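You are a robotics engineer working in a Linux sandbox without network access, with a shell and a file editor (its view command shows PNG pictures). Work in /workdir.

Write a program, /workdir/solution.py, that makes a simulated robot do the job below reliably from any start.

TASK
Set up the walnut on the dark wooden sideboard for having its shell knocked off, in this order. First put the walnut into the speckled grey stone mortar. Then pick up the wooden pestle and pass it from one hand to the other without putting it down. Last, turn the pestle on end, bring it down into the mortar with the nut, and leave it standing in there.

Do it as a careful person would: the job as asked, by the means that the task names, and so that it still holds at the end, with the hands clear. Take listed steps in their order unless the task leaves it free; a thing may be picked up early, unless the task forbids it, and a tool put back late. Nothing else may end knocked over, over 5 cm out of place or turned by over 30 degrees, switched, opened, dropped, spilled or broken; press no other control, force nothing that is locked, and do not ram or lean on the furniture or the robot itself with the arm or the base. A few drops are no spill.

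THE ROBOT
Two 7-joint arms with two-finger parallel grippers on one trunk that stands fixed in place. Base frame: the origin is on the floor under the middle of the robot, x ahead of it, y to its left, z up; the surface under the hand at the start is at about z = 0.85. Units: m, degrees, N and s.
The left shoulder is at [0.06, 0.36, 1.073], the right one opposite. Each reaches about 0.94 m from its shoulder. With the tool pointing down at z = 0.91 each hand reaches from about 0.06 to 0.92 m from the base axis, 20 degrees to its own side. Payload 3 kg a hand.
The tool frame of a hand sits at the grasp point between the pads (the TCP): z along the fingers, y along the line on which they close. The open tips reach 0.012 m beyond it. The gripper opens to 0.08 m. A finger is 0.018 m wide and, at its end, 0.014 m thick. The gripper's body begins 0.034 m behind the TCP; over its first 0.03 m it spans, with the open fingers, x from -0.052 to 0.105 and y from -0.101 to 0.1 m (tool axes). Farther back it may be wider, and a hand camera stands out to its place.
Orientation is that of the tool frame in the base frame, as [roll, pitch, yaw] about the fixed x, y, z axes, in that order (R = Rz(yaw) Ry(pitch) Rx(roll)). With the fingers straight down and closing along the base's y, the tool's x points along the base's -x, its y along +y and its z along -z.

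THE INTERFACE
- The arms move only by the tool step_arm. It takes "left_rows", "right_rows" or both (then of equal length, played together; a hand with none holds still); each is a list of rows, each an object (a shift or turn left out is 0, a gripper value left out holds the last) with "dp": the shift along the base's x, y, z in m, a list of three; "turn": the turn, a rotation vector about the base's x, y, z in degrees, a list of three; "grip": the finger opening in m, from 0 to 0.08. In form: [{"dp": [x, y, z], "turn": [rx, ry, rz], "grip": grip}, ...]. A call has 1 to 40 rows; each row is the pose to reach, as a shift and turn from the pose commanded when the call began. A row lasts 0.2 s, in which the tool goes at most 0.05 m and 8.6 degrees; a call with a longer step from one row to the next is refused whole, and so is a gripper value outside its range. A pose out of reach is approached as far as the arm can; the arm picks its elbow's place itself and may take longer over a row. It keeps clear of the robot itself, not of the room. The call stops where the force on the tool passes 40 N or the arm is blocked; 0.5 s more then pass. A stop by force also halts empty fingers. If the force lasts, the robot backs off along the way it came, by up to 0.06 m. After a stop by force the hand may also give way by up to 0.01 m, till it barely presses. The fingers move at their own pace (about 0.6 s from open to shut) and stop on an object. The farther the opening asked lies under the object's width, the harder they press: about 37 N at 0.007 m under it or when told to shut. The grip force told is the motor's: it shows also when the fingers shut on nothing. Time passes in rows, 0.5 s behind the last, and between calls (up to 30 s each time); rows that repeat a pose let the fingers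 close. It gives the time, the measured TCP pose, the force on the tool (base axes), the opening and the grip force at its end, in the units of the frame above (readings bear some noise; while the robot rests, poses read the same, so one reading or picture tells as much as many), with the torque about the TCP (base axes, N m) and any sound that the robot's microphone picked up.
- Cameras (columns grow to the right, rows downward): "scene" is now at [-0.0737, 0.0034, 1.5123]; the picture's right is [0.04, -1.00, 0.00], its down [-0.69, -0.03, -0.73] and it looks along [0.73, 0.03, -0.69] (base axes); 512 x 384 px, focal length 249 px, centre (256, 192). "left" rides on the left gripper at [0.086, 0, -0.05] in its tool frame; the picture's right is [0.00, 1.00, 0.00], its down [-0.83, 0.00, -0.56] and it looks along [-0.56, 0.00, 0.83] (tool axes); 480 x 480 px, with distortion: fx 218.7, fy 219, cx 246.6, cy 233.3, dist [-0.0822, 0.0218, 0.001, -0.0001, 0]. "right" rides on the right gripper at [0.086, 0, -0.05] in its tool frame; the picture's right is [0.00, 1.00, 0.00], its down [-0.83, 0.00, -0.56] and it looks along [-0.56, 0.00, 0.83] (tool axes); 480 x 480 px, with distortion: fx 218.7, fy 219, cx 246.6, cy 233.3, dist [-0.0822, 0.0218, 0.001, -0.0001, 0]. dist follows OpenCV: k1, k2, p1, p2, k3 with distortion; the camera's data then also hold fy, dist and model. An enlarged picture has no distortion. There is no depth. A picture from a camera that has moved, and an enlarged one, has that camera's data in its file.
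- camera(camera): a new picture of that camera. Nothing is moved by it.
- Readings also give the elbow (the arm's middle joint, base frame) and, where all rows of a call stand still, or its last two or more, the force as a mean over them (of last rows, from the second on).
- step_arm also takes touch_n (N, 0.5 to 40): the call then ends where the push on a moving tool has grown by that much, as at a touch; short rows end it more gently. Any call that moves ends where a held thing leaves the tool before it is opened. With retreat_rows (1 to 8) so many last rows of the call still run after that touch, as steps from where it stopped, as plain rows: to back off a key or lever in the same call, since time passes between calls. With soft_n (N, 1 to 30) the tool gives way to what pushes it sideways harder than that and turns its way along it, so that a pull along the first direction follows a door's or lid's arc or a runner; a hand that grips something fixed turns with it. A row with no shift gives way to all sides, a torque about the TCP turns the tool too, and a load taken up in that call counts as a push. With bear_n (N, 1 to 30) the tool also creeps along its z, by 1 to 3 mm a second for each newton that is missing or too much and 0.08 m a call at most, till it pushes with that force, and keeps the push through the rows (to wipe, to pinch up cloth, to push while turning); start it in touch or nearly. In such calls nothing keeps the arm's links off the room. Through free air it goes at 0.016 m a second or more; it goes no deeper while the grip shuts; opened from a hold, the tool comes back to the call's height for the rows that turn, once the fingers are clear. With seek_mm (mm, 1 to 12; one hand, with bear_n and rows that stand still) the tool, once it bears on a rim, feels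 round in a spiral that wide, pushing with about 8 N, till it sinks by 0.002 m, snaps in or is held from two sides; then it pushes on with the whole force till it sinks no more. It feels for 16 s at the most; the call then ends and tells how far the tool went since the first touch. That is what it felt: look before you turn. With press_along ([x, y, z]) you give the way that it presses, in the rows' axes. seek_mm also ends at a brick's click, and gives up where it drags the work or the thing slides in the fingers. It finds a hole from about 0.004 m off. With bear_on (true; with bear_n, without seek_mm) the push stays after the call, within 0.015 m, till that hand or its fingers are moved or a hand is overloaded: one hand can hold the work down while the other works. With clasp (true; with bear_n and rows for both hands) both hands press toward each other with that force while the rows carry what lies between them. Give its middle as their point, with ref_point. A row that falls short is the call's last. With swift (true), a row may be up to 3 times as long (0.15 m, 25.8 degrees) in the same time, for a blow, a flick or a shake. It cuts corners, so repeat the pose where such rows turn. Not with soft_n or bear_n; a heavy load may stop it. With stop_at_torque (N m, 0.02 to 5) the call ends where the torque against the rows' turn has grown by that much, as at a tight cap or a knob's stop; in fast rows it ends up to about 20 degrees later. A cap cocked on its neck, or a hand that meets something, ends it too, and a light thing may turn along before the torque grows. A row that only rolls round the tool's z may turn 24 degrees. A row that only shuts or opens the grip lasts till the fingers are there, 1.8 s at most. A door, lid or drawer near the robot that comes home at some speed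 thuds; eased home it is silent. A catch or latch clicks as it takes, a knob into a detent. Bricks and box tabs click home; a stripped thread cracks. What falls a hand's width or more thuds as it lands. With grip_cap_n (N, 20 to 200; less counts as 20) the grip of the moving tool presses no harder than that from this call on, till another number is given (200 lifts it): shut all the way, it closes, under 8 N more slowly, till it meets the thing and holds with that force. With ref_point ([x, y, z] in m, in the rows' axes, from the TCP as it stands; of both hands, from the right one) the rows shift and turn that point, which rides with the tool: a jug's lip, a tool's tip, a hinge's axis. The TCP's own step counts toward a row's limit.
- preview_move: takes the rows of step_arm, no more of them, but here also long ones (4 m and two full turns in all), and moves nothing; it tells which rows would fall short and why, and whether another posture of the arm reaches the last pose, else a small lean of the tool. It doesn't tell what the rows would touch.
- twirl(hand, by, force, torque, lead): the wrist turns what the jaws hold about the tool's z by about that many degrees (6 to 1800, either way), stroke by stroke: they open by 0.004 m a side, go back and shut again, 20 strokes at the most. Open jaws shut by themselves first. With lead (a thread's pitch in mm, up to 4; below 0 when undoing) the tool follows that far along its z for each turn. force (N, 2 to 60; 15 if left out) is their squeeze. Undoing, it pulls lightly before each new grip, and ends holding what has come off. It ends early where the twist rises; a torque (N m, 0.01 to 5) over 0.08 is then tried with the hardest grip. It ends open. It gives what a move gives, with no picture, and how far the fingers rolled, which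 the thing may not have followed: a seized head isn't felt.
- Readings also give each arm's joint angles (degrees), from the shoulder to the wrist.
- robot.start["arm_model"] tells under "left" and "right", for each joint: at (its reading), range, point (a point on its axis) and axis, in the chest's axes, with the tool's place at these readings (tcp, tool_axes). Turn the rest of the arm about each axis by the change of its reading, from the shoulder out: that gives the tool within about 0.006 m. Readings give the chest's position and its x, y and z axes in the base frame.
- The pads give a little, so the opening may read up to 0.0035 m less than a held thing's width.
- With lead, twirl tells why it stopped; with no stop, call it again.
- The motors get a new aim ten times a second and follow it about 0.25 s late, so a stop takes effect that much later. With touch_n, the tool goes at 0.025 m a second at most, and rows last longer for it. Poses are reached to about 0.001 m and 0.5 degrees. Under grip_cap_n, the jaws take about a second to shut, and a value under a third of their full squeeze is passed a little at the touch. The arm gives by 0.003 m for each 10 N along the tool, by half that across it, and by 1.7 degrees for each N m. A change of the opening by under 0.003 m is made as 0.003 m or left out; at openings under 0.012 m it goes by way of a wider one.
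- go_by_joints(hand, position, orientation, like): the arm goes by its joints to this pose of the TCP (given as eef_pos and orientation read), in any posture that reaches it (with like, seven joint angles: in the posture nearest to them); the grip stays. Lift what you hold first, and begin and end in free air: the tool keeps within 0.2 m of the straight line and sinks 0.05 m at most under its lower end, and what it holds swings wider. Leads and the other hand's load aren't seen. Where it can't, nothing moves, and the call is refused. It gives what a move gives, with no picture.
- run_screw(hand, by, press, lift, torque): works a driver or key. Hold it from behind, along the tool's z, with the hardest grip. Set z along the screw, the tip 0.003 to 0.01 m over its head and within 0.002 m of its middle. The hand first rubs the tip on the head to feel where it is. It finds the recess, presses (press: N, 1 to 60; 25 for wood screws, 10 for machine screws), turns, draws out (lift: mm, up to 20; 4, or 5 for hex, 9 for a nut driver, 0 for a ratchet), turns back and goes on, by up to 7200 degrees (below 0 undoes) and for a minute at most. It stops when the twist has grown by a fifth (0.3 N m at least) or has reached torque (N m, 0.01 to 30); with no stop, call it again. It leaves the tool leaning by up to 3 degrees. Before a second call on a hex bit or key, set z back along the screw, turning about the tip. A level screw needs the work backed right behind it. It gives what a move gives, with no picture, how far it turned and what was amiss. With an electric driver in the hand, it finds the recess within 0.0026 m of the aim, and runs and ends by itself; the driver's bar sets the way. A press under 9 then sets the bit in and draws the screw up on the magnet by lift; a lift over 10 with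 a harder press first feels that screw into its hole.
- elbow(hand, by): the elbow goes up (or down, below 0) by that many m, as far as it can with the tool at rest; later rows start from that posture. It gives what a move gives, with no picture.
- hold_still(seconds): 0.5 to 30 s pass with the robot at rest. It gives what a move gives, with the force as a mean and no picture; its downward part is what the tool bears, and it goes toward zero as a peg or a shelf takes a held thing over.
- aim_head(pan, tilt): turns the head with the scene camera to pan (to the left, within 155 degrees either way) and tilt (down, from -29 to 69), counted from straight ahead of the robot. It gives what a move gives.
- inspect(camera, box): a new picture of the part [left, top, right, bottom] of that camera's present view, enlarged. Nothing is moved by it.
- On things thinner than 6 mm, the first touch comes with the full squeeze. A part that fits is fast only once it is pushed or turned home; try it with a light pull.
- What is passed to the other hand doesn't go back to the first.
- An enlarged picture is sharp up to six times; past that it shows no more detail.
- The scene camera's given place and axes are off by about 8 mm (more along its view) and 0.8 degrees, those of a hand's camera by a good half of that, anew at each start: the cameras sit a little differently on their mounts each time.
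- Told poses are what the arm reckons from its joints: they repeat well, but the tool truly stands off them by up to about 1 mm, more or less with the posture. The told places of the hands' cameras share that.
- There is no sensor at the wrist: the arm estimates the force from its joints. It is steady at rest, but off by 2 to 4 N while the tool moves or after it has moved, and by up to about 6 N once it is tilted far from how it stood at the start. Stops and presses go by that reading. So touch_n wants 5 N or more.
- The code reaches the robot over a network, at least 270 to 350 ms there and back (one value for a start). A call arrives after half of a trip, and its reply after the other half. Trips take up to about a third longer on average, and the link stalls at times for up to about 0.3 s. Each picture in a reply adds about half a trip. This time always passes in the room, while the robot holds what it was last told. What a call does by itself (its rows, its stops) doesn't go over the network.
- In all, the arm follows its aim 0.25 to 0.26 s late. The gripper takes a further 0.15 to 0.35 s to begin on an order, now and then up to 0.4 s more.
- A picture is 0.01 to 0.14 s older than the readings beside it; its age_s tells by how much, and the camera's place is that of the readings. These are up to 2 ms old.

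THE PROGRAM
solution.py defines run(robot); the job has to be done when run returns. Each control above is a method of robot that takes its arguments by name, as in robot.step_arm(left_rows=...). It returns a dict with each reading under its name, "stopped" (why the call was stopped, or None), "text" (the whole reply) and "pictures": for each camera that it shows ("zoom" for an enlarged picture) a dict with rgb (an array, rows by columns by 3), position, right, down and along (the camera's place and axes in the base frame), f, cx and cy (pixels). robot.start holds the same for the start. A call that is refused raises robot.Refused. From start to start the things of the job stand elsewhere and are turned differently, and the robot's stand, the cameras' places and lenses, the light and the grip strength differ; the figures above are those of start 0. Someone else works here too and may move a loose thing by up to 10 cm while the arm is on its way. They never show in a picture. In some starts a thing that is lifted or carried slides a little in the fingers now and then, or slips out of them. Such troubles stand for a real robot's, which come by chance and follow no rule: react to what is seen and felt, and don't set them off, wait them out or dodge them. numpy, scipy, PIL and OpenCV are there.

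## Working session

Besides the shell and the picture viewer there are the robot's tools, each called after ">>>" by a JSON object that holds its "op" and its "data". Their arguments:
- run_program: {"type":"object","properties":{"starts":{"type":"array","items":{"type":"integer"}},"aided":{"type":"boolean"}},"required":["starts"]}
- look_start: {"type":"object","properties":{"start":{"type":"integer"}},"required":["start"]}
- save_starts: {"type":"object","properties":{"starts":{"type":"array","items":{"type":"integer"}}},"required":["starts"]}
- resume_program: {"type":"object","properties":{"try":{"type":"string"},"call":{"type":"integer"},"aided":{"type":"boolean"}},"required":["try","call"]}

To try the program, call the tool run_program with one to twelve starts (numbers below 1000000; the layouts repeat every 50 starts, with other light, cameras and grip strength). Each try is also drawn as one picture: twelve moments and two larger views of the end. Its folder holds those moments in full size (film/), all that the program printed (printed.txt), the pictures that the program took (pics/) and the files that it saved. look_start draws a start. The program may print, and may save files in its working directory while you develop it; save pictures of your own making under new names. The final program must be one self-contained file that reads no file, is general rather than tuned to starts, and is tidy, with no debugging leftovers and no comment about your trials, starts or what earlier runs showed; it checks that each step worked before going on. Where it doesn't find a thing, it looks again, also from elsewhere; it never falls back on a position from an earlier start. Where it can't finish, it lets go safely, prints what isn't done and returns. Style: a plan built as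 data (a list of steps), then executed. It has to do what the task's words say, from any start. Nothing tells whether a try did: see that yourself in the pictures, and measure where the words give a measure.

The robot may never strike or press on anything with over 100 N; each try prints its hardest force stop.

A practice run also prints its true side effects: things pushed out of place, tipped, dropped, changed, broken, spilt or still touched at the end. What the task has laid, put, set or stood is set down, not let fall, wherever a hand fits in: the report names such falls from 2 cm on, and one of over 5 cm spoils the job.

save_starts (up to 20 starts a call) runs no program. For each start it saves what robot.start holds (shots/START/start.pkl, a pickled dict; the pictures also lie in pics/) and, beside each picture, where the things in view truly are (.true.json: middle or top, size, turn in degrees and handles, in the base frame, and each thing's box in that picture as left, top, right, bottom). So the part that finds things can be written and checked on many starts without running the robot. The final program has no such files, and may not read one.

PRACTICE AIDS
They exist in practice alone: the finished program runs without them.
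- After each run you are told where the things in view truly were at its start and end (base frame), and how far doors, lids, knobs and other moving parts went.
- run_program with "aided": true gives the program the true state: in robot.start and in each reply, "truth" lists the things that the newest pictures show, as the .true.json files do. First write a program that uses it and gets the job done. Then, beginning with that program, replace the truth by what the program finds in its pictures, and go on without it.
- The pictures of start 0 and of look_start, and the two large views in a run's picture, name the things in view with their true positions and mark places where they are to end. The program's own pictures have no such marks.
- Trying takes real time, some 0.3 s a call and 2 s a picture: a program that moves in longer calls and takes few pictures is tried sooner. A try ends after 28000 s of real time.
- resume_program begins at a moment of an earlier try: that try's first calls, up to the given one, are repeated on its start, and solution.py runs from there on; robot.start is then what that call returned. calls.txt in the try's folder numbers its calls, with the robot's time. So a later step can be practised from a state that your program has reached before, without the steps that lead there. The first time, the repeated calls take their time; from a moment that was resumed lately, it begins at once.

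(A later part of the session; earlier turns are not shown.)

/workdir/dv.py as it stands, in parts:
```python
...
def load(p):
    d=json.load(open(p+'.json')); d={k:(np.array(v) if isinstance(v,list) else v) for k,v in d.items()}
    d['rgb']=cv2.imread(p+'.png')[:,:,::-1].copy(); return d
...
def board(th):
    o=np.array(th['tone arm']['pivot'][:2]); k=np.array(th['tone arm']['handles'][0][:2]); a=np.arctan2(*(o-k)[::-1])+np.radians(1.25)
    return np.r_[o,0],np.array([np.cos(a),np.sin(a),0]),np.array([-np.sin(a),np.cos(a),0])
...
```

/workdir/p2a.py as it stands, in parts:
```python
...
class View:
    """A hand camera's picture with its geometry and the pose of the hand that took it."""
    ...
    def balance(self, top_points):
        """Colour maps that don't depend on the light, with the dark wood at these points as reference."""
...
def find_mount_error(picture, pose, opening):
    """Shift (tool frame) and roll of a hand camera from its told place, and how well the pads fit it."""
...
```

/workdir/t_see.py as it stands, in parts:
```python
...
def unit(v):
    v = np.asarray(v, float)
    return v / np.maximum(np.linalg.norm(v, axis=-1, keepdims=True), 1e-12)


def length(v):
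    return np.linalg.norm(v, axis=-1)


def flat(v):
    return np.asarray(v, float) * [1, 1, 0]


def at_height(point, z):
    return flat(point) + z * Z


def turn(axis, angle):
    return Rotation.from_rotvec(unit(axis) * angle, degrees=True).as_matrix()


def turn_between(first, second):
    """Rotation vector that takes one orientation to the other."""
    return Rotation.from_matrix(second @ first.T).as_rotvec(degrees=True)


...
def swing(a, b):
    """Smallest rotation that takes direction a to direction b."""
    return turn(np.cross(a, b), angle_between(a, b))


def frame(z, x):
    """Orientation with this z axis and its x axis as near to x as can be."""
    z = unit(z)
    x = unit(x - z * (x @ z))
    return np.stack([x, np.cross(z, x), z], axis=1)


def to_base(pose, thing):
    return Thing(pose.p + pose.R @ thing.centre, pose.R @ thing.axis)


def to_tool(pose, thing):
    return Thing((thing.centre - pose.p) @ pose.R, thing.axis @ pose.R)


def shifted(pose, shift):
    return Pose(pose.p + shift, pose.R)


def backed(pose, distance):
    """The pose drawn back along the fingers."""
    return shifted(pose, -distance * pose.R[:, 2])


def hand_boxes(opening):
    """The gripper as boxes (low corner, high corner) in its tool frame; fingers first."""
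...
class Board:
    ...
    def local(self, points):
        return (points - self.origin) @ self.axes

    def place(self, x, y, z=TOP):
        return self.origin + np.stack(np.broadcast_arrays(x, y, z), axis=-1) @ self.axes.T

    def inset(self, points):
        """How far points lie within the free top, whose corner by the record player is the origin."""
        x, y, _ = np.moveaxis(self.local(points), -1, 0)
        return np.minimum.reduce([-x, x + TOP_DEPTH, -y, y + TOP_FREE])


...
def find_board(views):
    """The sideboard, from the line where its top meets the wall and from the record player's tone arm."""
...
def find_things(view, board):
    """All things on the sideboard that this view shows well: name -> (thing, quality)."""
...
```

```bash
cd /workdir && cat > p3_plan.py <<'E'
# ------------------------------------------------- models of arm and room

Posture = namedtuple("Posture", "angles tool points axes")
Balls = namedtuple("Balls", "centres radii")

# What stands fixed, as boxes in the sideboard's frame.
FIXTURES = np.array([[(0.005, -2, 0), (1, 2, 3)],                       # wall and door frame
                     [(-0.22, -2, TOP + 0.56), (1, 2, 3)],              # shelf with its brackets
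                     [(-0.475, 0, 0), (-0.117, 0.42, TOP + 0.11)],      # record player
                     [(-0.42, 0.025, 0), (-0.14, 0.4, TOP + 0.135)],    # its tone arm and platter
                     [(-0.022, -0.08, 0), (1, -0.02, TOP + 0.145)]])    # its plug and lead
# Half length and radius of a cylinder round each loose thing.
BULK = {"walnut": (0.016, 0.018), "pestle": (0.074, 0.018), "mortar": (0.045, RIM_OUTER),
        "tin": (0.015, 0.045), "block": (0.023, 0.034)}


class Arm:
    """An arm's joints. Like the robot, it follows poses with as little joint motion as it can."""

    def __init__(self, model, chest, inward):
        self.rest, self.limits = np.array(model["at"]), np.array(model["range"])
        self.limits[3, 0] = 36      # short of the straight elbow
        self.points = chest.p + np.array(model["point"]) @ chest.R.T
        self.axes = unit(model["axis"]) @ chest.R.T
        self.crosses = np.cross(np.eye(3), self.axes[:, None])
        self.tool = Pose(chest.p + chest.R @ model["tcp"], chest.R @ np.array(model["tool_axes"]).T)
        self.inward = inward

    def posture(self, angles):
        change = np.radians(angles - self.rest)[:, None, None]
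        spins = np.eye(3) + np.sin(change) * self.crosses + (1 - np.cos(change)) * (self.crosses @ self.crosses)
        rotation, shift, points, axes = np.eye(3), np.zeros(3), [], []
        for point, axis, spin in zip(self.points, self.axes, spins):
            points.append(rotation @ point + shift)
            axes.append(rotation @ axis)
            rotation = rotation @ spin
            shift = points[-1] - rotation @ point
        tool = Pose(rotation @ self.tool.p + shift, rotation @ self.tool.R)
        return Posture(angles, tool, np.array(points), np.array(axes))

    def leeway(self, posture):
        """Degrees from the nearest joint limit."""
        return min((posture.angles - self.limits[:, 0]).min(), (self.limits[:, 1] - posture.angles).min())

    def follow(self, posture, poses):
        """The postures along these poses, or None if the arm can't get through."""
        postures, least = [], min(2, self.leeway(posture) - 1)
        for pose in poses:
            for _ in range(8):
                twist = 0.5 * np.cross(posture.tool.R.T, pose.R.T).sum(0)
                miss = np.concatenate([pose.p - posture.tool.p, 0.3 * twist])
                if length(miss) < 0.0004:
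                    break
                rates = np.vstack([np.cross(posture.axes, posture.tool.p - posture.points).T, 0.3 * posture.axes.T])
                step = rates.T @ np.linalg.solve(rates @ rates.T + 5e-5 * np.eye(6), miss)
                posture = self.posture(posture.angles + np.degrees(step))
            if length(miss) >= 0.0004 or self.leeway(posture) < least:
                return None
            postures.append(posture)
        return postures

    def links(self, posture):
        """Balls that cover elbow, forearm and wrist."""
        elbow, wrist = posture.points[3:5]
        back = posture.axes[4] * np.sign(posture.axes[4] @ (elbow - wrist))
        forearm = np.array([(0.38, 0, 0.07), (0.3, 0, 0.065), (0.22, 0, 0.065), (0.14, 0.06, 0.05),
                            (0.07, 0.08, 0.05), (0, 0.075, 0.062), (0, 0, 0.058)])
        flange = np.array([(0, 0, -0.15, 0.05), (0, 0, -0.2, 0.05), (0, 0, -0.25, 0.055),
                           (0.04, 0.06, -0.13, 0.033), (0.04, -0.06, -0.13, 0.033)])
        return Balls(np.vstack([elbow, wrist + forearm[:, :2] @ [back, self.inward * posture.axes[5]],
                                posture.tool.p + flange[:, :3] @ posture.tool.R.T]),
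                     np.concatenate([[0.09], forearm[:, 2], flange[:, 3]]))


@lru_cache(maxsize=64)
def hand_points(opening):
    """Points along all edges of the gripper (tool frame)."""
    edges = []
    for box, corner, axis in product(hand_boxes(opening), product((0, 1), repeat=3), range(3)):
        if corner[axis] == 0:
            start, span = box[corner, range(3)], (box[1] - box[0]) * np.eye(3)[axis]
            edges.append(np.linspace(start, start + span, int(length(span) / 0.012) + 2))
    return np.unique(np.concatenate(edges).round(5), axis=0)


def box_distance(points, boxes):
    gaps = np.maximum(boxes[:, 0] - points[:, None], points[:, None] - boxes[:, 1])
    return (length(np.maximum(gaps, 0)) + np.minimum(gaps.max(-1), 0)).min(-1)


class Room:
    """The sideboard, and where the loose things on it were last seen."""

    def __init__(self):
        self.board = None
        self.things = {}

    def distance(self, points, without=()):
        """From points to the nearest obstacle other than the sideboard's top."""
        nearest = box_distance(self.board.local(points), FIXTURES) if self.board else np.ones(len(points))
        for name, thing in self.things.items():
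            if name not in without:
                along = (points - thing.centre) @ thing.axis
                across = length(points - thing.centre - along[:, None] * thing.axis)
                gaps = np.stack([np.abs(along), across], axis=-1) - BULK[name]
                if name == "mortar":
                    gaps[:, 1] = np.maximum(gaps[:, 1], RIM_INNER - across)
                nearest = np.minimum(nearest, length(np.maximum(gaps, 0)) + np.minimum(gaps.max(-1), 0))
        return nearest

    def top_points(self):
        """Points spread over the free top; before it is found, over the space in front of the robot."""
        if self.board is None:
            return np.array(list(product(np.arange(0.45, 0.76, 0.02), np.arange(-0.15, 0.26, 0.02), [TOP])))
        return self.board.place(np.arange(0.02 - TOP_DEPTH, -0.01, 0.02)[:, None],
                                np.arange(0.02 - TOP_FREE, -0.01, 0.02)).reshape(-1, 3)

    def in_mortar(self, name):
        return name in self.things and length(flat(self.things[name].centre - self.things["mortar"].centre)) < 0.055


# ------------------------------------------------------------ planning moves

def path(start, goal, step=0.035, long_way=False):
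    """Poses at even steps to the goal; the roll about the fingers may go the long way round."""
    tilt = swing(start.R[:, 2], goal.R[:, 2])
    roll = turn_between(tilt @ start.R, goal.R) @ goal.R[:, 2]
    roll -= 360 * np.sign(roll) * long_way
    tilt = turn_between(np.eye(3), tilt)
    count = int(max(length(goal.p - start.p), 0.006 * np.hypot(length(tilt), roll)) / step) + 1
    shares = np.arange(1, count + 1)[:, None] / count
    tilts, rolls = (Rotation.from_rotvec(shares * whole, degrees=True).as_matrix() for whole in (tilt, roll * Z))
    return [Pose(*pair) for pair in zip(start.p + shares * (goal.p - start.p), tilts @ start.R @ rolls)]


def routes(start, goal, step):
    """Ways to the goal: the straight one, then ever higher ones that keep nearer to the robot."""
    for long_way in (False, True):
        yield path(start, goal, step, long_way)
        for rise, back in ((0, 0), (0.04, 0), (0.04, 0.06), (0.1, 0.06), (0.1, 0.14), (0.18, 0.2)):
            height, depth = max(start.p[2], goal.p[2]) + rise, max(start.p[0], goal.p[0]) - back
            up, over = (Pose(np.array([min(end.p[0], depth), end.p[1], height]), end.R) for end in (start, goal))
            yield path(start, up, step) + path(up, over, step, long_way) + path(over, goal, step)


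def held(slant, along, depth):
    """A thing between the pads (tool frame).

    Its axis slants by so much from the fingers toward the camera; it is gripped at
    this place along its axis, which lies so far beyond the TCP.
    """
    axis = turn(Y, slant) @ Z
    return Thing(depth * Z - along * axis, axis)


def pose_for(hold, thing, closing):
    """The hand's pose that has a held thing at this place, with the fingers closing along that line."""
    rotation = frame(thing.axis, closing) @ frame(hold.axis, Y).T
    return Pose(thing.centre - rotation @ hold.centre, rotation)


def closings(axis, every=15):
    """Lines on which the fingers can close round an axis."""
    level = np.cross(axis, Z if abs(axis[2]) < 0.9 else X)
    return [turn(axis, angle) @ unit(level) for angle in np.arange(0, 360, every)]


def hover(pose, distance=0.1):
    """Where the hand waits before it goes in to a pose: drawn back, and above all loose things."""
    back = backed(pose, distance)
    return Pose(at_height(back.p, max(back.p[2], RIM + 0.045)), pose.R)


def facing(place, heading, lean):
    """A pose with the fingers down and leaning toward the heading, and the camera behind them."""
    return Pose(np.array(place), turn(Z, heading) @ turn(Y, -lean) @ frame(-Z, -X))


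def reach_into(mortar, rotation, opening):
    """The lowest pose with the fingers through the middle of the mortar's opening."""
    points = hand_points(opening) @ rotation.T
    middle = -0.032 * flat(rotation[:, 2])
    across = length(flat(points) - middle)
    over_rim = (across > RIM_INNER) & (across < RIM_OUTER + 0.008)
    return Pose(at_height(mortar.centre - middle, RIM + 0.0025 - points[over_rim, 2].min()), rotation)


def penalty(have, want):
    """Nothing where there is as much as wanted, rising to 1 where there is none."""
    return max(0.0, 1 - have / want) ** 2


E
cat > p4_hand.py <<'E'
# ------------------------------------------------------------------ the hands

class Setback(Exception):
    """A step didn't work out; its text says what was seen or felt."""


# One way to do something: a hold, the line on which the fingers close, and the poses to go through.
Option = namedtuple("Option", "cost hold closing poses")


class Hand:
    """One arm with its gripper and camera: plans its moves, makes them and checks them."""

    def __init__(self, robot, readings, room, side):
        self.robot, self.readings, self.room, self.side = robot, readings, room, side
        self.outward = 1 if side == "left" else -1
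        chest = Pose(np.array(readings["chest position"]), np.array(readings["chest axes"]).T)
        self.arm = Arm(readings["arm_model"][side], chest, -self.outward)
        self.other = None
        self.load, self.hold = None, None       # what it carries, and how (tool frame)
        self.way_out = []                       # poses that lead back into free air
        self.mount_error, self.mount_quality = np.zeros(4), 0.0

    @property
    def pose(self):
        angles = self.readings[f"{self.side}_orientation"]
        return Pose(np.array(self.readings[f"{self.side}_eef_pos"]),
                    Rotation.from_euler("xyz", angles, degrees=True).as_matrix())

    @property
    def opening(self):
        return float(self.readings[f"{self.side}_opening"])

    @property
    def posture(self):
        return self.arm.posture(np.array(self.readings[f"{self.side}_joint angles"]))

    def clearances(self, postures, opening, without=()):
        """Free space round the arm, the hand and its load in each posture."""
        others, other_pose = self.other.arm.links(self.other.posture), self.other.pose
        other_boxes, spaces = hand_boxes(self.other.opening), []
        for posture in postures:
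            links, tool = self.arm.links(posture), posture.tool
            points = tool.p + hand_points(opening) @ tool.R.T
            centres, radii = np.vstack([links.centres, points]), np.append(links.radii, np.zeros(len(points)))
            if self.load:
                (half, radius), load = BULK[self.load], to_base(tool, self.hold)
                centres = np.vstack([centres, load.centre + np.linspace(-1, 1, 7)[:, None] * (half - radius) * load.axis])
                radii = np.append(radii, np.full(7, radius))
            distances = np.minimum.reduce([self.room.distance(centres, without),
                                           box_distance((centres - other_pose.p) @ other_pose.R, other_boxes),
                                           (length(centres[:, None] - others.centres) - others.radii).min(-1)])
            # The top's height is known well, so the hand may come much nearer to it than to anything else.
            spaces.append(min((distances - radii).min(), (links.centres[:, 2] - links.radii).min() - TOP,
                              10 * (points[:, 2].min() - TOP - 0.001)))
        return np.array(spaces)

    def route(self, goal, opening, then=()):
        """A free way to the goal from which the arm can go on through further poses, or None."""
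        start = self.posture
        onward = [pose for leg in zip([goal, *then], then) for pose in path(*leg)]
        for poses in routes(self.pose, goal, 0.025 if self.load else 0.035):
            postures = self.arm.follow(start, poses + onward)
            if postures:
                spaces = self.clearances([start] + postures[:len(poses)], opening)
                if spaces.min() > min(0.025, spaces[0] - 0.002, max(spaces[-1] - 0.002, 0.003)):
                    return poses
        return None

    def strain(self, poses, opening, without):
        """How near to joint limits and obstacles these poses take the arm; infinite where it can't be."""
        for long_way in (False, True):
            postures = self.arm.follow(self.posture, path(self.pose, poses[0], 0.12, long_way) + poses[1:])
            if postures:
                postures = postures[-len(poses):]
                space = self.clearances(postures, opening, without).min()
                leeway = min(map(self.arm.leeway, postures))
                motion = np.abs(postures[0].angles - self.posture.angles).max()
                if space > 0.005:
                    return 4 * penalty(space, 0.035) + 2 * penalty(leeway, 20) + motion / 600
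        return np.inf

    def choose(self, options, opening, without=(), routed=True):
        """The option with the least cost and strain that the arm can get to, or None."""
        best = None
        for option in sorted(options, key=lambda option: option.cost):
            if best and option.cost >= best.cost:
                break
            cost = option.cost + self.strain(option.poses, opening, without)
            if cost < (best.cost if best else np.inf) and (
                    not routed or self.route(option.poses[0], opening, option.poses[1:])):
                best = option._replace(cost=cost)
        return best

    def _step(self, rows, **limits):
        self.readings.update(self.robot.step_arm(**{f"{self.side}_rows": rows}, **limits))
        self.check_load()
        return self.readings["stopped"]

    def check_load(self):
        if self.load and self.readings["stopped"]:
            self.readings.update(self.robot.hold_still(seconds=0.5), stopped=self.readings["stopped"])
        if self.load and self.opening < 0.012:
            name, self.load = self.load, None
            raise Setback(f"the {name} has left the {self.side} hand")

    def follow(self, poses, opening=None, **limits):
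        """Go through the poses; tells whether the robot stopped the hand on the way."""
        grip = {} if opening is None else {"grip": opening}
        while poses:
            start, rows = self.pose, []
            for pose in poses[:40]:
                twist = turn_between(start.R, pose.R)
                if length(twist) > 140:
                    break
                rows.append({"dp": (pose.p - start.p).tolist(), "turn": twist.tolist(), **grip})
            goal, poses = poses[len(rows) - 1], poses[len(rows):]
            if self._step(rows, **limits):
                return True
            if length(goal.p - self.pose.p) > 0.006 or length(turn_between(goal.R, self.pose.R)) > 2.5:
                raise Setback(f"the {self.side} hand fell short of its goal")
        return False

    def travel(self, goal, opening=None, then=()):
        """Go to a pose through free air."""
        poses = self.route(goal, opening or self.opening, then)
        if poses is None:
            raise Setback(f"the {self.side} hand has no free way")
        if self.follow(poses, opening):
            raise Setback(f"the {self.side} hand was stopped on its way")

    def feel(self, goals, force=8, step=0.005):
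        """Go slowly in straight lines; tells whether the hand touched something first."""
        legs = zip([self.pose, *goals], goals)
        return self.follow([pose for leg in legs for pose in path(*leg, step)], touch_n=force)

    def edge_in(self, goal):
        if self.feel([goal]):
            raise Setback(f"the {self.side} hand touched something on its way in")

    def back_out(self):
        goals, self.way_out = self.way_out, []
        if self.follow([pose for leg in zip([self.pose, *goals], goals) for pose in path(*leg, 0.015)]):
            raise Setback(f"the {self.side} hand was stopped on its way out")

    def park(self):
        rest = facing((0.38, 0.47 * self.outward, TOP + 0.35), 0, 0)
        if length(rest.p - self.pose.p) > 0.02:
            self.travel(rest)

    def open(self, opening):
        self.load = None
        self._step([{"grip": opening}])

    def shut_on(self, name, hold, widths):
        """Close the fingers and check by their opening that they have the thing."""
        before = self.opening
        self._step([{"grip": 0.0}])
        if not widths[0] < self.opening < widths[1]:
            width = self.opening
            self.open(min(before, 0.08))
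            raise Setback(f"the {self.side} fingers shut to {1000 * width:.0f} mm, which is not the {name}")
        self.load, self.hold = name, hold
        self.room.things.pop(name, None)

    def look(self):
        """Take a picture; with the fingers wide open it also shows how the camera sits on its mount."""
        picture = self.robot.camera(camera=self.side)["pictures"][self.side]
        if self.opening > 0.078 and self.mount_quality < 0.95:
            error, quality = find_mount_error(picture, self.pose, 0.08)
            if quality > max(0.5, self.mount_quality):
                self.mount_error, self.mount_quality = error, quality
        view = View(picture, self.pose, self.opening, self.mount_error)
        view.balance(self.room.top_points())
        return view


E
cat > p5_job.py <<'E'
# -------------------------------------------------------------------- the job

# Places to look from; the first two go together and show the whole sideboard.
LOOKOUTS = [("left", facing((0.44, 0.22, TOP + 0.35), -8, 8)),
            ("right", facing((0.44, -0.16, TOP + 0.35), 20, 8)),
            ("right", facing((0.64, -0.16, TOP + 0.33), 0, 28)),
            ("left", facing((0.64, 0.12, TOP + 0.33), 0, 28)),
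            ("right", facing((0.6, -0.22, TOP + 0.27), 75, 12)),
            ("left", facing((0.6, 0.22, TOP + 0.27), -75, 12)),
            ("right", facing((0.42, 0.0, TOP + 0.27), 10, 0))]
WIDTHS = {"walnut": (0.024, 0.041), "pestle": (0.015, 0.039)}
SHOULDER, WAIST = 0.027, -0.044     # where along the pestle the giving and the taking hand grip it


class Job:
    """The two hands, the room and the steps that PLAN strings together."""

    def __init__(self, robot):
        self.robot, self.room, self.readings = robot, Room(), dict(robot.start)
        self.hands = {side: Hand(robot, self.readings, self.room, side) for side in ("left", "right")}
        self.hands["left"].other, self.hands["right"].other = self.hands["right"], self.hands["left"]
        self.taker = None       # the hand that the pestle has been passed to

    def holder(self, name):
        return next((hand for hand in self.hands.values() if hand.load == name), None)

    def wait(self, seconds):
        self.readings.update(self.robot.hold_still(seconds=seconds))

    # Looking

    def note(self, view):
        """Enter what a view shows into the room; gives the names of those things."""
        things = self.room.things
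        names = [name for name in PROFILE if not self.holder(name)
                 and (name == "mortar" or "mortar" not in things or not self.room.in_mortar(name))]
        seen = {name: thing for name, (thing, _) in find_things(view, self.room.board, names).items()
                if name not in things or length(thing.centre - things[name].centre) < 0.14}
        things.update(seen)
        return set(seen)

    def look_into_mortar(self, views, name):
        """Whether the views show this thing in the mortar; if so, its place is entered."""
        find = find_nut_in_mortar if name == "walnut" else find_pestle_in_mortar
        thing = find(views, self.room.things["mortar"]) if "mortar" in self.room.things else None
        if thing:
            self.room.things[name] = thing
        return thing is not None

    def search(self, *names):
        """Look from one place after another till all these things are found."""
        def missing():
            return [name for name in names if name not in self.room.things]
        for side, pose in LOOKOUTS[2:] + LOOKOUTS[:2]:
            hand = self.hands[side]
            if missing() and not hand.load:
                hand.other.park()
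                if hand.route(pose, 0.08):
                    hand.travel(pose, 0.08)
                    view = hand.look()
                    self.note(view)
                    for name in set(missing()) & set(WIDTHS):
                        self.look_into_mortar([view], name)
        if missing():
            raise Setback(f"the {missing()[0]} is not to be seen")

    def sight(self, hand, name, leeway):
        """Look at a thing again, and check that it is still about where it was."""
        before, view = self.room.things[name], hand.look()
        inside = name != "mortar" and self.room.in_mortar(name)
        if name not in self.note(view) and not (inside and self.look_into_mortar([view], name)):
            thing, quality = fit([view], name, before, resting(name), 0.01, self.room.board)
            if quality < 0.5:
                del self.room.things[name]
                raise Setback(f"the {name} is no longer where it was")
            self.room.things[name] = thing
        thing = self.room.things[name]
        if length(thing.centre - before.centre) + 0.1 * length(thing.axis - before.axis) > leeway:
            raise Setback(f"the {name} is {100 * length(thing.centre - before.centre):.0f} cm from where it was")
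        return thing, view

    def survey(self):
        """Find the sideboard and the things on it."""
        views = []
        inner_first = sorted(LOOKOUTS[:2], key=lambda lookout: abs(self.hands[lookout[0]].pose.p[1]))
        for side, pose in inner_first + LOOKOUTS[:1:-1]:
            if len(views) >= 2:
                self.hands[side].other.park()
            self.hands[side].travel(pose, 0.08)
            views.append(self.hands[side].look())
            self.room.board = find_board(views) if len(views) >= 2 else None
            if self.room.board:
                break
        else:
            raise Setback("the sideboard is not to be seen")
        for view in views:
            self.note(view)
        self.search("mortar", "walnut", "pestle")

    # Ways to grip and to put down

    def grips(self, thing, holds, every=15):
        """Options to grip a thing with these (cost, hold) pairs."""
        for (cost, hold), closing in product(holds, closings(thing.axis, every)):
            pose = pose_for(hold, thing, closing)
            if pose.R[2, 2] < -0.3:
                yield Option(cost + 3 * abs(closing[2]), hold, closing, [hover(pose), pose])

    def ways_into_mortar(self):
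        """Options to reach into the mortar with the walnut, as low as can be."""
        mortar = self.room.things["mortar"]
        for lean, heading in product((0, -6, 6, -12, 12, -18, 18, -25, 25), range(0, 360, 15)):
            pose = reach_into(mortar, facing(mortar.centre, heading, lean).R, 0.04)
            above = shifted(pose, (RIM + 0.05 - pose.p[2]) * Z)
            yield Option(abs(lean) / 6, None, pose.R[:, 1], [above, pose])

    def ways_to_stand(self, hold):
        """Options to stand the pestle in the mortar when it is held like this."""
        standing = Thing(at_height(self.room.things["mortar"].centre, FLOOR + 0.074), -Z)
        for closing in closings(Z, 10):
            pose = pose_for(hold, standing, closing)
            ahead = unit(flat(pose.R[:, 2]))
            if ahead[0] > -0.2:
                yield Option(0, hold, closing, [shifted(pose, 0.095 * Z - 0.04 * ahead),
                                                shifted(pose, 0.09 * Z + 0.025 * ahead),
                                                shifted(pose, 0.02 * ahead), shifted(pose, -0.02 * ahead)])

    def waist_holds(self, hand):
        """Holds at the pestle's waist with which this hand can stand it in the mortar, with their costs."""
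        holds = []
        for cost, slant, depth in ((0, 35, 0.002), (0.4, 48, 0.002), (1.5, 62, 0.004)):
            hold = held(-slant, WAIST, depth)
            way = hand.choose(self.ways_to_stand(hold), 0.05, ("pestle", "walnut", "other"), routed=False)
            if way:
                holds.append((cost + way.cost, hold))
        return holds

    def take(self, hand, name, grips, opening):
        """Close in on a thing, looking again on the way, grip it and lift it."""
        hand.other.park()
        grip = hand.choose(grips, opening, [name])
        if grip is None:
            raise Setback(f"the {hand.side} hand can't get at the {name}")
        hand.travel(grip.poses[0], opening, grip.poses[1:])
        for distance, leeway in ((0.045, 0.025), (0, 0.01)):
            thing, _ = self.sight(hand, name, leeway)
            goal = backed(pose_for(grip.hold, thing, grip.closing), distance)
            if hand.strain([goal], opening, [name]) == np.inf:
                raise Setback(f"the way to the {name} is not free")
            hand.way_out.insert(0, hand.pose)
            hand.edge_in(goal)
        inside = self.room.in_mortar(name)
        hand.shut_on(name, grip.hold, WIDTHS[name])
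        hand.way_out = [shifted(goal, -0.11 * thing.axis)] if inside else [shifted(goal, 0.03 * Z), hover(goal)]
        hand.back_out()

    def set_down(self, hand):
        """Lay what the hand carries on a free spot that both hands reach."""
        name, spots = hand.load, self.room.top_points()
        space = np.minimum(self.room.distance(spots + 0.015 * Z), self.room.board.inset(spots))
        merit = np.minimum(space, BULK[name][0] + 0.05) - 0.1 * length(flat(spots) - 0.55 * X)
        spot = at_height(spots[np.argmax(merit)], MIDDLE[name] + 0.003)
        lying = [Thing(spot, axis) for axis in ([Z] if name == "walnut" else closings(Z, 30))]
        holds = [(0, hand.hold)]
        way = hand.choose([way for thing in lying for way in self.grips(thing, holds, 30)], 0.05)
        if way is None:
            raise Setback(f"there is no place to put the {name} down")
        above, goal = way.poses
        hand.travel(above, then=[goal])
        hand.way_out = [above]
        hand.feel([shifted(goal, -0.004 * Z)], 6)
        self.room.things[name] = to_base(hand.pose, hand.hold)
        hand.open(0.05)
        hand.back_out()

    # The walnut

    def pick_walnut(self):
        self.search("mortar", "walnut")
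        if self.room.in_mortar("walnut"):
            return
        holds = [(abs(lean) / 40, held(180 + lean, 0, 0.004)) for lean in (0, 15, -15, 30, -30, -42)]
        grips = list(self.grips(self.room.things["walnut"], holds))

        def effort(hand):
            grip = hand.choose(grips, 0.06, ("walnut", "other"), routed=False)
            way = grip and hand.choose(self.ways_into_mortar(), 0.04, ("mortar", "other"), routed=False)
            return grip.cost + (way.cost if way else 20) if grip else np.inf
        self.take(min(self.hands.values(), key=effort), "walnut", grips, 0.06)

    def put_walnut(self):
        hand = self.holder("walnut")
        if hand is None:
            return
        self.search("mortar")
        hand.other.park()
        way = hand.choose(self.ways_into_mortar(), 0.04, ["mortar"])
        if way is None:
            self.set_down(hand)
            raise Setback(f"the {hand.side} hand doesn't reach into the mortar")
        above, goal = way.poses
        hand.travel(above, then=[goal])
        hand.way_out = [above]
        for height, leeway in ((0.058, 0.025), (0, 0.005)):
            mortar, _ = self.sight(hand, "mortar", leeway)
            goal = reach_into(mortar, goal.R, 0.04)
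            hand.edge_in(shifted(goal, height * Z))
        hand.way_out = [shifted(goal, 0.05 * Z), above]
        hand.open(hand.opening + 0.006)
        self.wait(0.5)
        hand.back_out()
        if not self.look_into_mortar([hand.look()], "walnut"):
            raise Setback("the walnut is not to be seen in the mortar")

    # The pestle

    def pick_pestle(self):
        """Once the pestle has been passed on, the hand that took it picks it up again if it can."""
        self.search("mortar", "pestle")
        pestle = self.room.things["pestle"]
        if self.taker:
            grips = list(self.grips(pestle, self.waist_holds(self.taker)))
            if self.taker.choose(grips, 0.05, ("pestle", "other"), routed=False):
                return self.take(self.taker, "pestle", grips, 0.05)
        holds = [(lean / 25, held(90 + lean, SHOULDER, 0.001 + lean / 12000)) for lean in (0, 12, 24)]
        grips = list(self.grips(pestle, holds, 180))

        def effort(hand):
            grip = hand.choose(grips, 0.06, ("pestle", "other"), routed=False)
            later = [cost for cost, _ in self.waist_holds(hand.other)] if grip else []
            return grip.cost + min(later) + 5 * (hand is self.taker) if later else np.inf
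        giver = min(self.hands.values(), key=effort)
        self.take(giver, "pestle", grips, 0.06)
        self.taker = None

    def measure_hold(self, hand, views):
        """See how the pestle lies in this hand."""
        pestle = find_held_pestle(views, hand.pose, hand.hold)
        if pestle is None:
            raise Setback(f"the pestle is not to be made out in the {hand.side} hand")
        hand.hold = to_tool(hand.pose, pestle)
        return pestle

    def ways_to_offer(self, giver):
        """Options to hold the pestle out level, handle toward the other hand, low over a free patch of the top."""
        for x, y, z, heading in product((0.46, 0.52, 0.58), (-0.08, 0, 0.08, 0.16), (0.14, 0.18), (0, 20)):
            axis = turn(Z, -heading * giver.outward) @ Y * giver.outward
            below = np.array([[x, y, TOP + 0.015]])
            space = min(self.room.distance(below)[0], self.room.board.inset(below)[0])
            closing = np.cross(axis, Z)
            pose = pose_for(giver.hold, Thing(np.array([x, y, TOP + z]), axis), closing)
            yield Option(2 * penalty(space, 0.12) + 2 * abs(y) + 5 * z, giver.hold, closing, [pose])

    def pass_pestle(self):
        giver = self.holder("pestle")
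        if giver is self.taker:
            return
        taker = giver.other
        taker.park()
        self.measure_hold(giver, [giver.look()])
        offer = giver.choose(self.ways_to_offer(giver), giver.opening)
        if offer is None:
            raise Setback("there is no place to pass the pestle")
        giver.travel(offer.poses[0])
        grips = self.grips(to_base(giver.pose, giver.hold), self.waist_holds(taker))
        grip = taker.choose(grips, 0.05)
        if grip is None:
            self.set_down(giver)
            raise Setback(f"the {taker.side} hand can't get at the pestle's handle")
        taker.travel(grip.poses[0], 0.05, grip.poses[1:])
        for distance in (0.05, 0):
            pestle = self.measure_hold(giver, [giver.look(), taker.look()])
            goal = backed(pose_for(grip.hold, pestle, grip.closing), distance)
            if taker.strain([goal], 0.05, ()) == np.inf:
                raise Setback("the way to the pestle's handle is not free")
            taker.way_out.insert(0, taker.pose)
            taker.edge_in(goal)
        taker.shut_on("pestle", grip.hold, (0.015, 0.028))
        self.taker, taker.way_out = taker, []
        giver.way_out = [shifted(backed(giver.pose, 0.06), 0.03 * pestle.axis)]
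        giver.open(0.06)
        giver.back_out()
        taker.check_load()

    def stand_pestle(self):
        hand = self.holder("pestle")
        self.search("mortar")
        hand.other.park()
        way = hand.choose(self.ways_to_stand(hand.hold), 0.05, ("mortar", "walnut"))
        if way is None:
            raise Setback(f"the {hand.side} hand can't bring the pestle over the mortar")
        hand.travel(way.poses[0], then=way.poses[1:])
        mortar, view = self.sight(hand, "mortar", 0.025)
        self.measure_hold(hand, [view])
        self.look_into_mortar([view], "walnut")
        away = unit(flat(mortar.centre - self.room.things["walnut"].centre))

        def upright(aside, height):
            centre = at_height(mortar.centre + aside * away, FLOOR + height + 0.074)
            return pose_for(hand.hold, Thing(centre, -Z), way.closing)
        # The head goes down by the wall opposite the nut and follows the bowl inward, easing the nut aside.
        hand.edge_in(upright(0.025, 0.085))
        hand.way_out = [hand.pose]
        self.measure_hold(hand, [hand.look()])
        if not hand.feel([upright(0.026, 0.03), upright(0.023, 0.012), upright(0.017, 0.002), upright(0.017, -0.012)],
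                         6, 0.003):
            raise Setback("the pestle has not met the mortar's floor")
        self.measure_hold(hand, [hand.look()])
        self.room.things["pestle"] = to_base(hand.pose, hand.hold)
        hand.way_out = [backed(hand.pose, 0.09)]
        hand.open(hand.opening + 0.004)
        self.wait(1)
        hand.open(0.05)
        hand.back_out()

    def check_mortar(self):
        self.wait(2)
        self.taker.look()

    def clear_hands(self):
        for hand in self.hands.values():
            hand.park()

    def recover(self):
        """Bring both hands back into free air."""
        for hand in self.hands.values():
            for action in (hand.check_load, hand.back_out):
                try:
                    action()
                except (Setback, self.robot.Refused) as trouble:
                    print(f"While backing out: {trouble}.")

    def let_go(self):
        """Put down what is still held and draw back, as far as that can be done."""
        for hand in self.hands.values():
            try:
                if hand.load:
                    self.set_down(hand)
                hand.park()
            except (Setback, self.robot.Refused) as trouble:
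                print(f"While letting go: {trouble}.")


Step = namedtuple("Step", "words action thing")
PLAN = [Step("find the things", Job.survey, None),
        Step("pick up the walnut", Job.pick_walnut, "walnut"),
        Step("put the walnut into the mortar", Job.put_walnut, "walnut"),
        Step("pick up the pestle", Job.pick_pestle, "pestle"),
        Step("pass the pestle to the other hand", Job.pass_pestle, "pestle"),
        Step("stand the pestle in the mortar", Job.stand_pestle, "pestle"),
        Step("see that the pestle stays standing", Job.check_mortar, "pestle"),
        Step("take the hands clear", Job.clear_hands, None)]
MOST_SETBACKS = 12


def run(robot):
    job, number, setbacks = Job(robot), 0, 0
    while number < len(PLAN) and setbacks <= MOST_SETBACKS:
        step = PLAN[number]
        try:
            step.action(job)
            number += 1
        except (Setback, robot.Refused) as trouble:
            print(f"Setback at '{step.words}': {trouble}.")
            setbacks += 1
            job.recover()
            if step.thing:
                # Go on from picking the thing up, or from the step after that if it is still held.
                number = [other.thing for other in PLAN].index(step.thing) + bool(job.holder(step.thing))
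    if number < len(PLAN):
        job.let_go()
        print("Not done: " + "; ".join(step.words for step in PLAN[number:]) + ".")
    else:
        print("Done: the walnut is in the mortar, and the pestle has changed hands and stands in it.")
E
```

```text
(no output)
```

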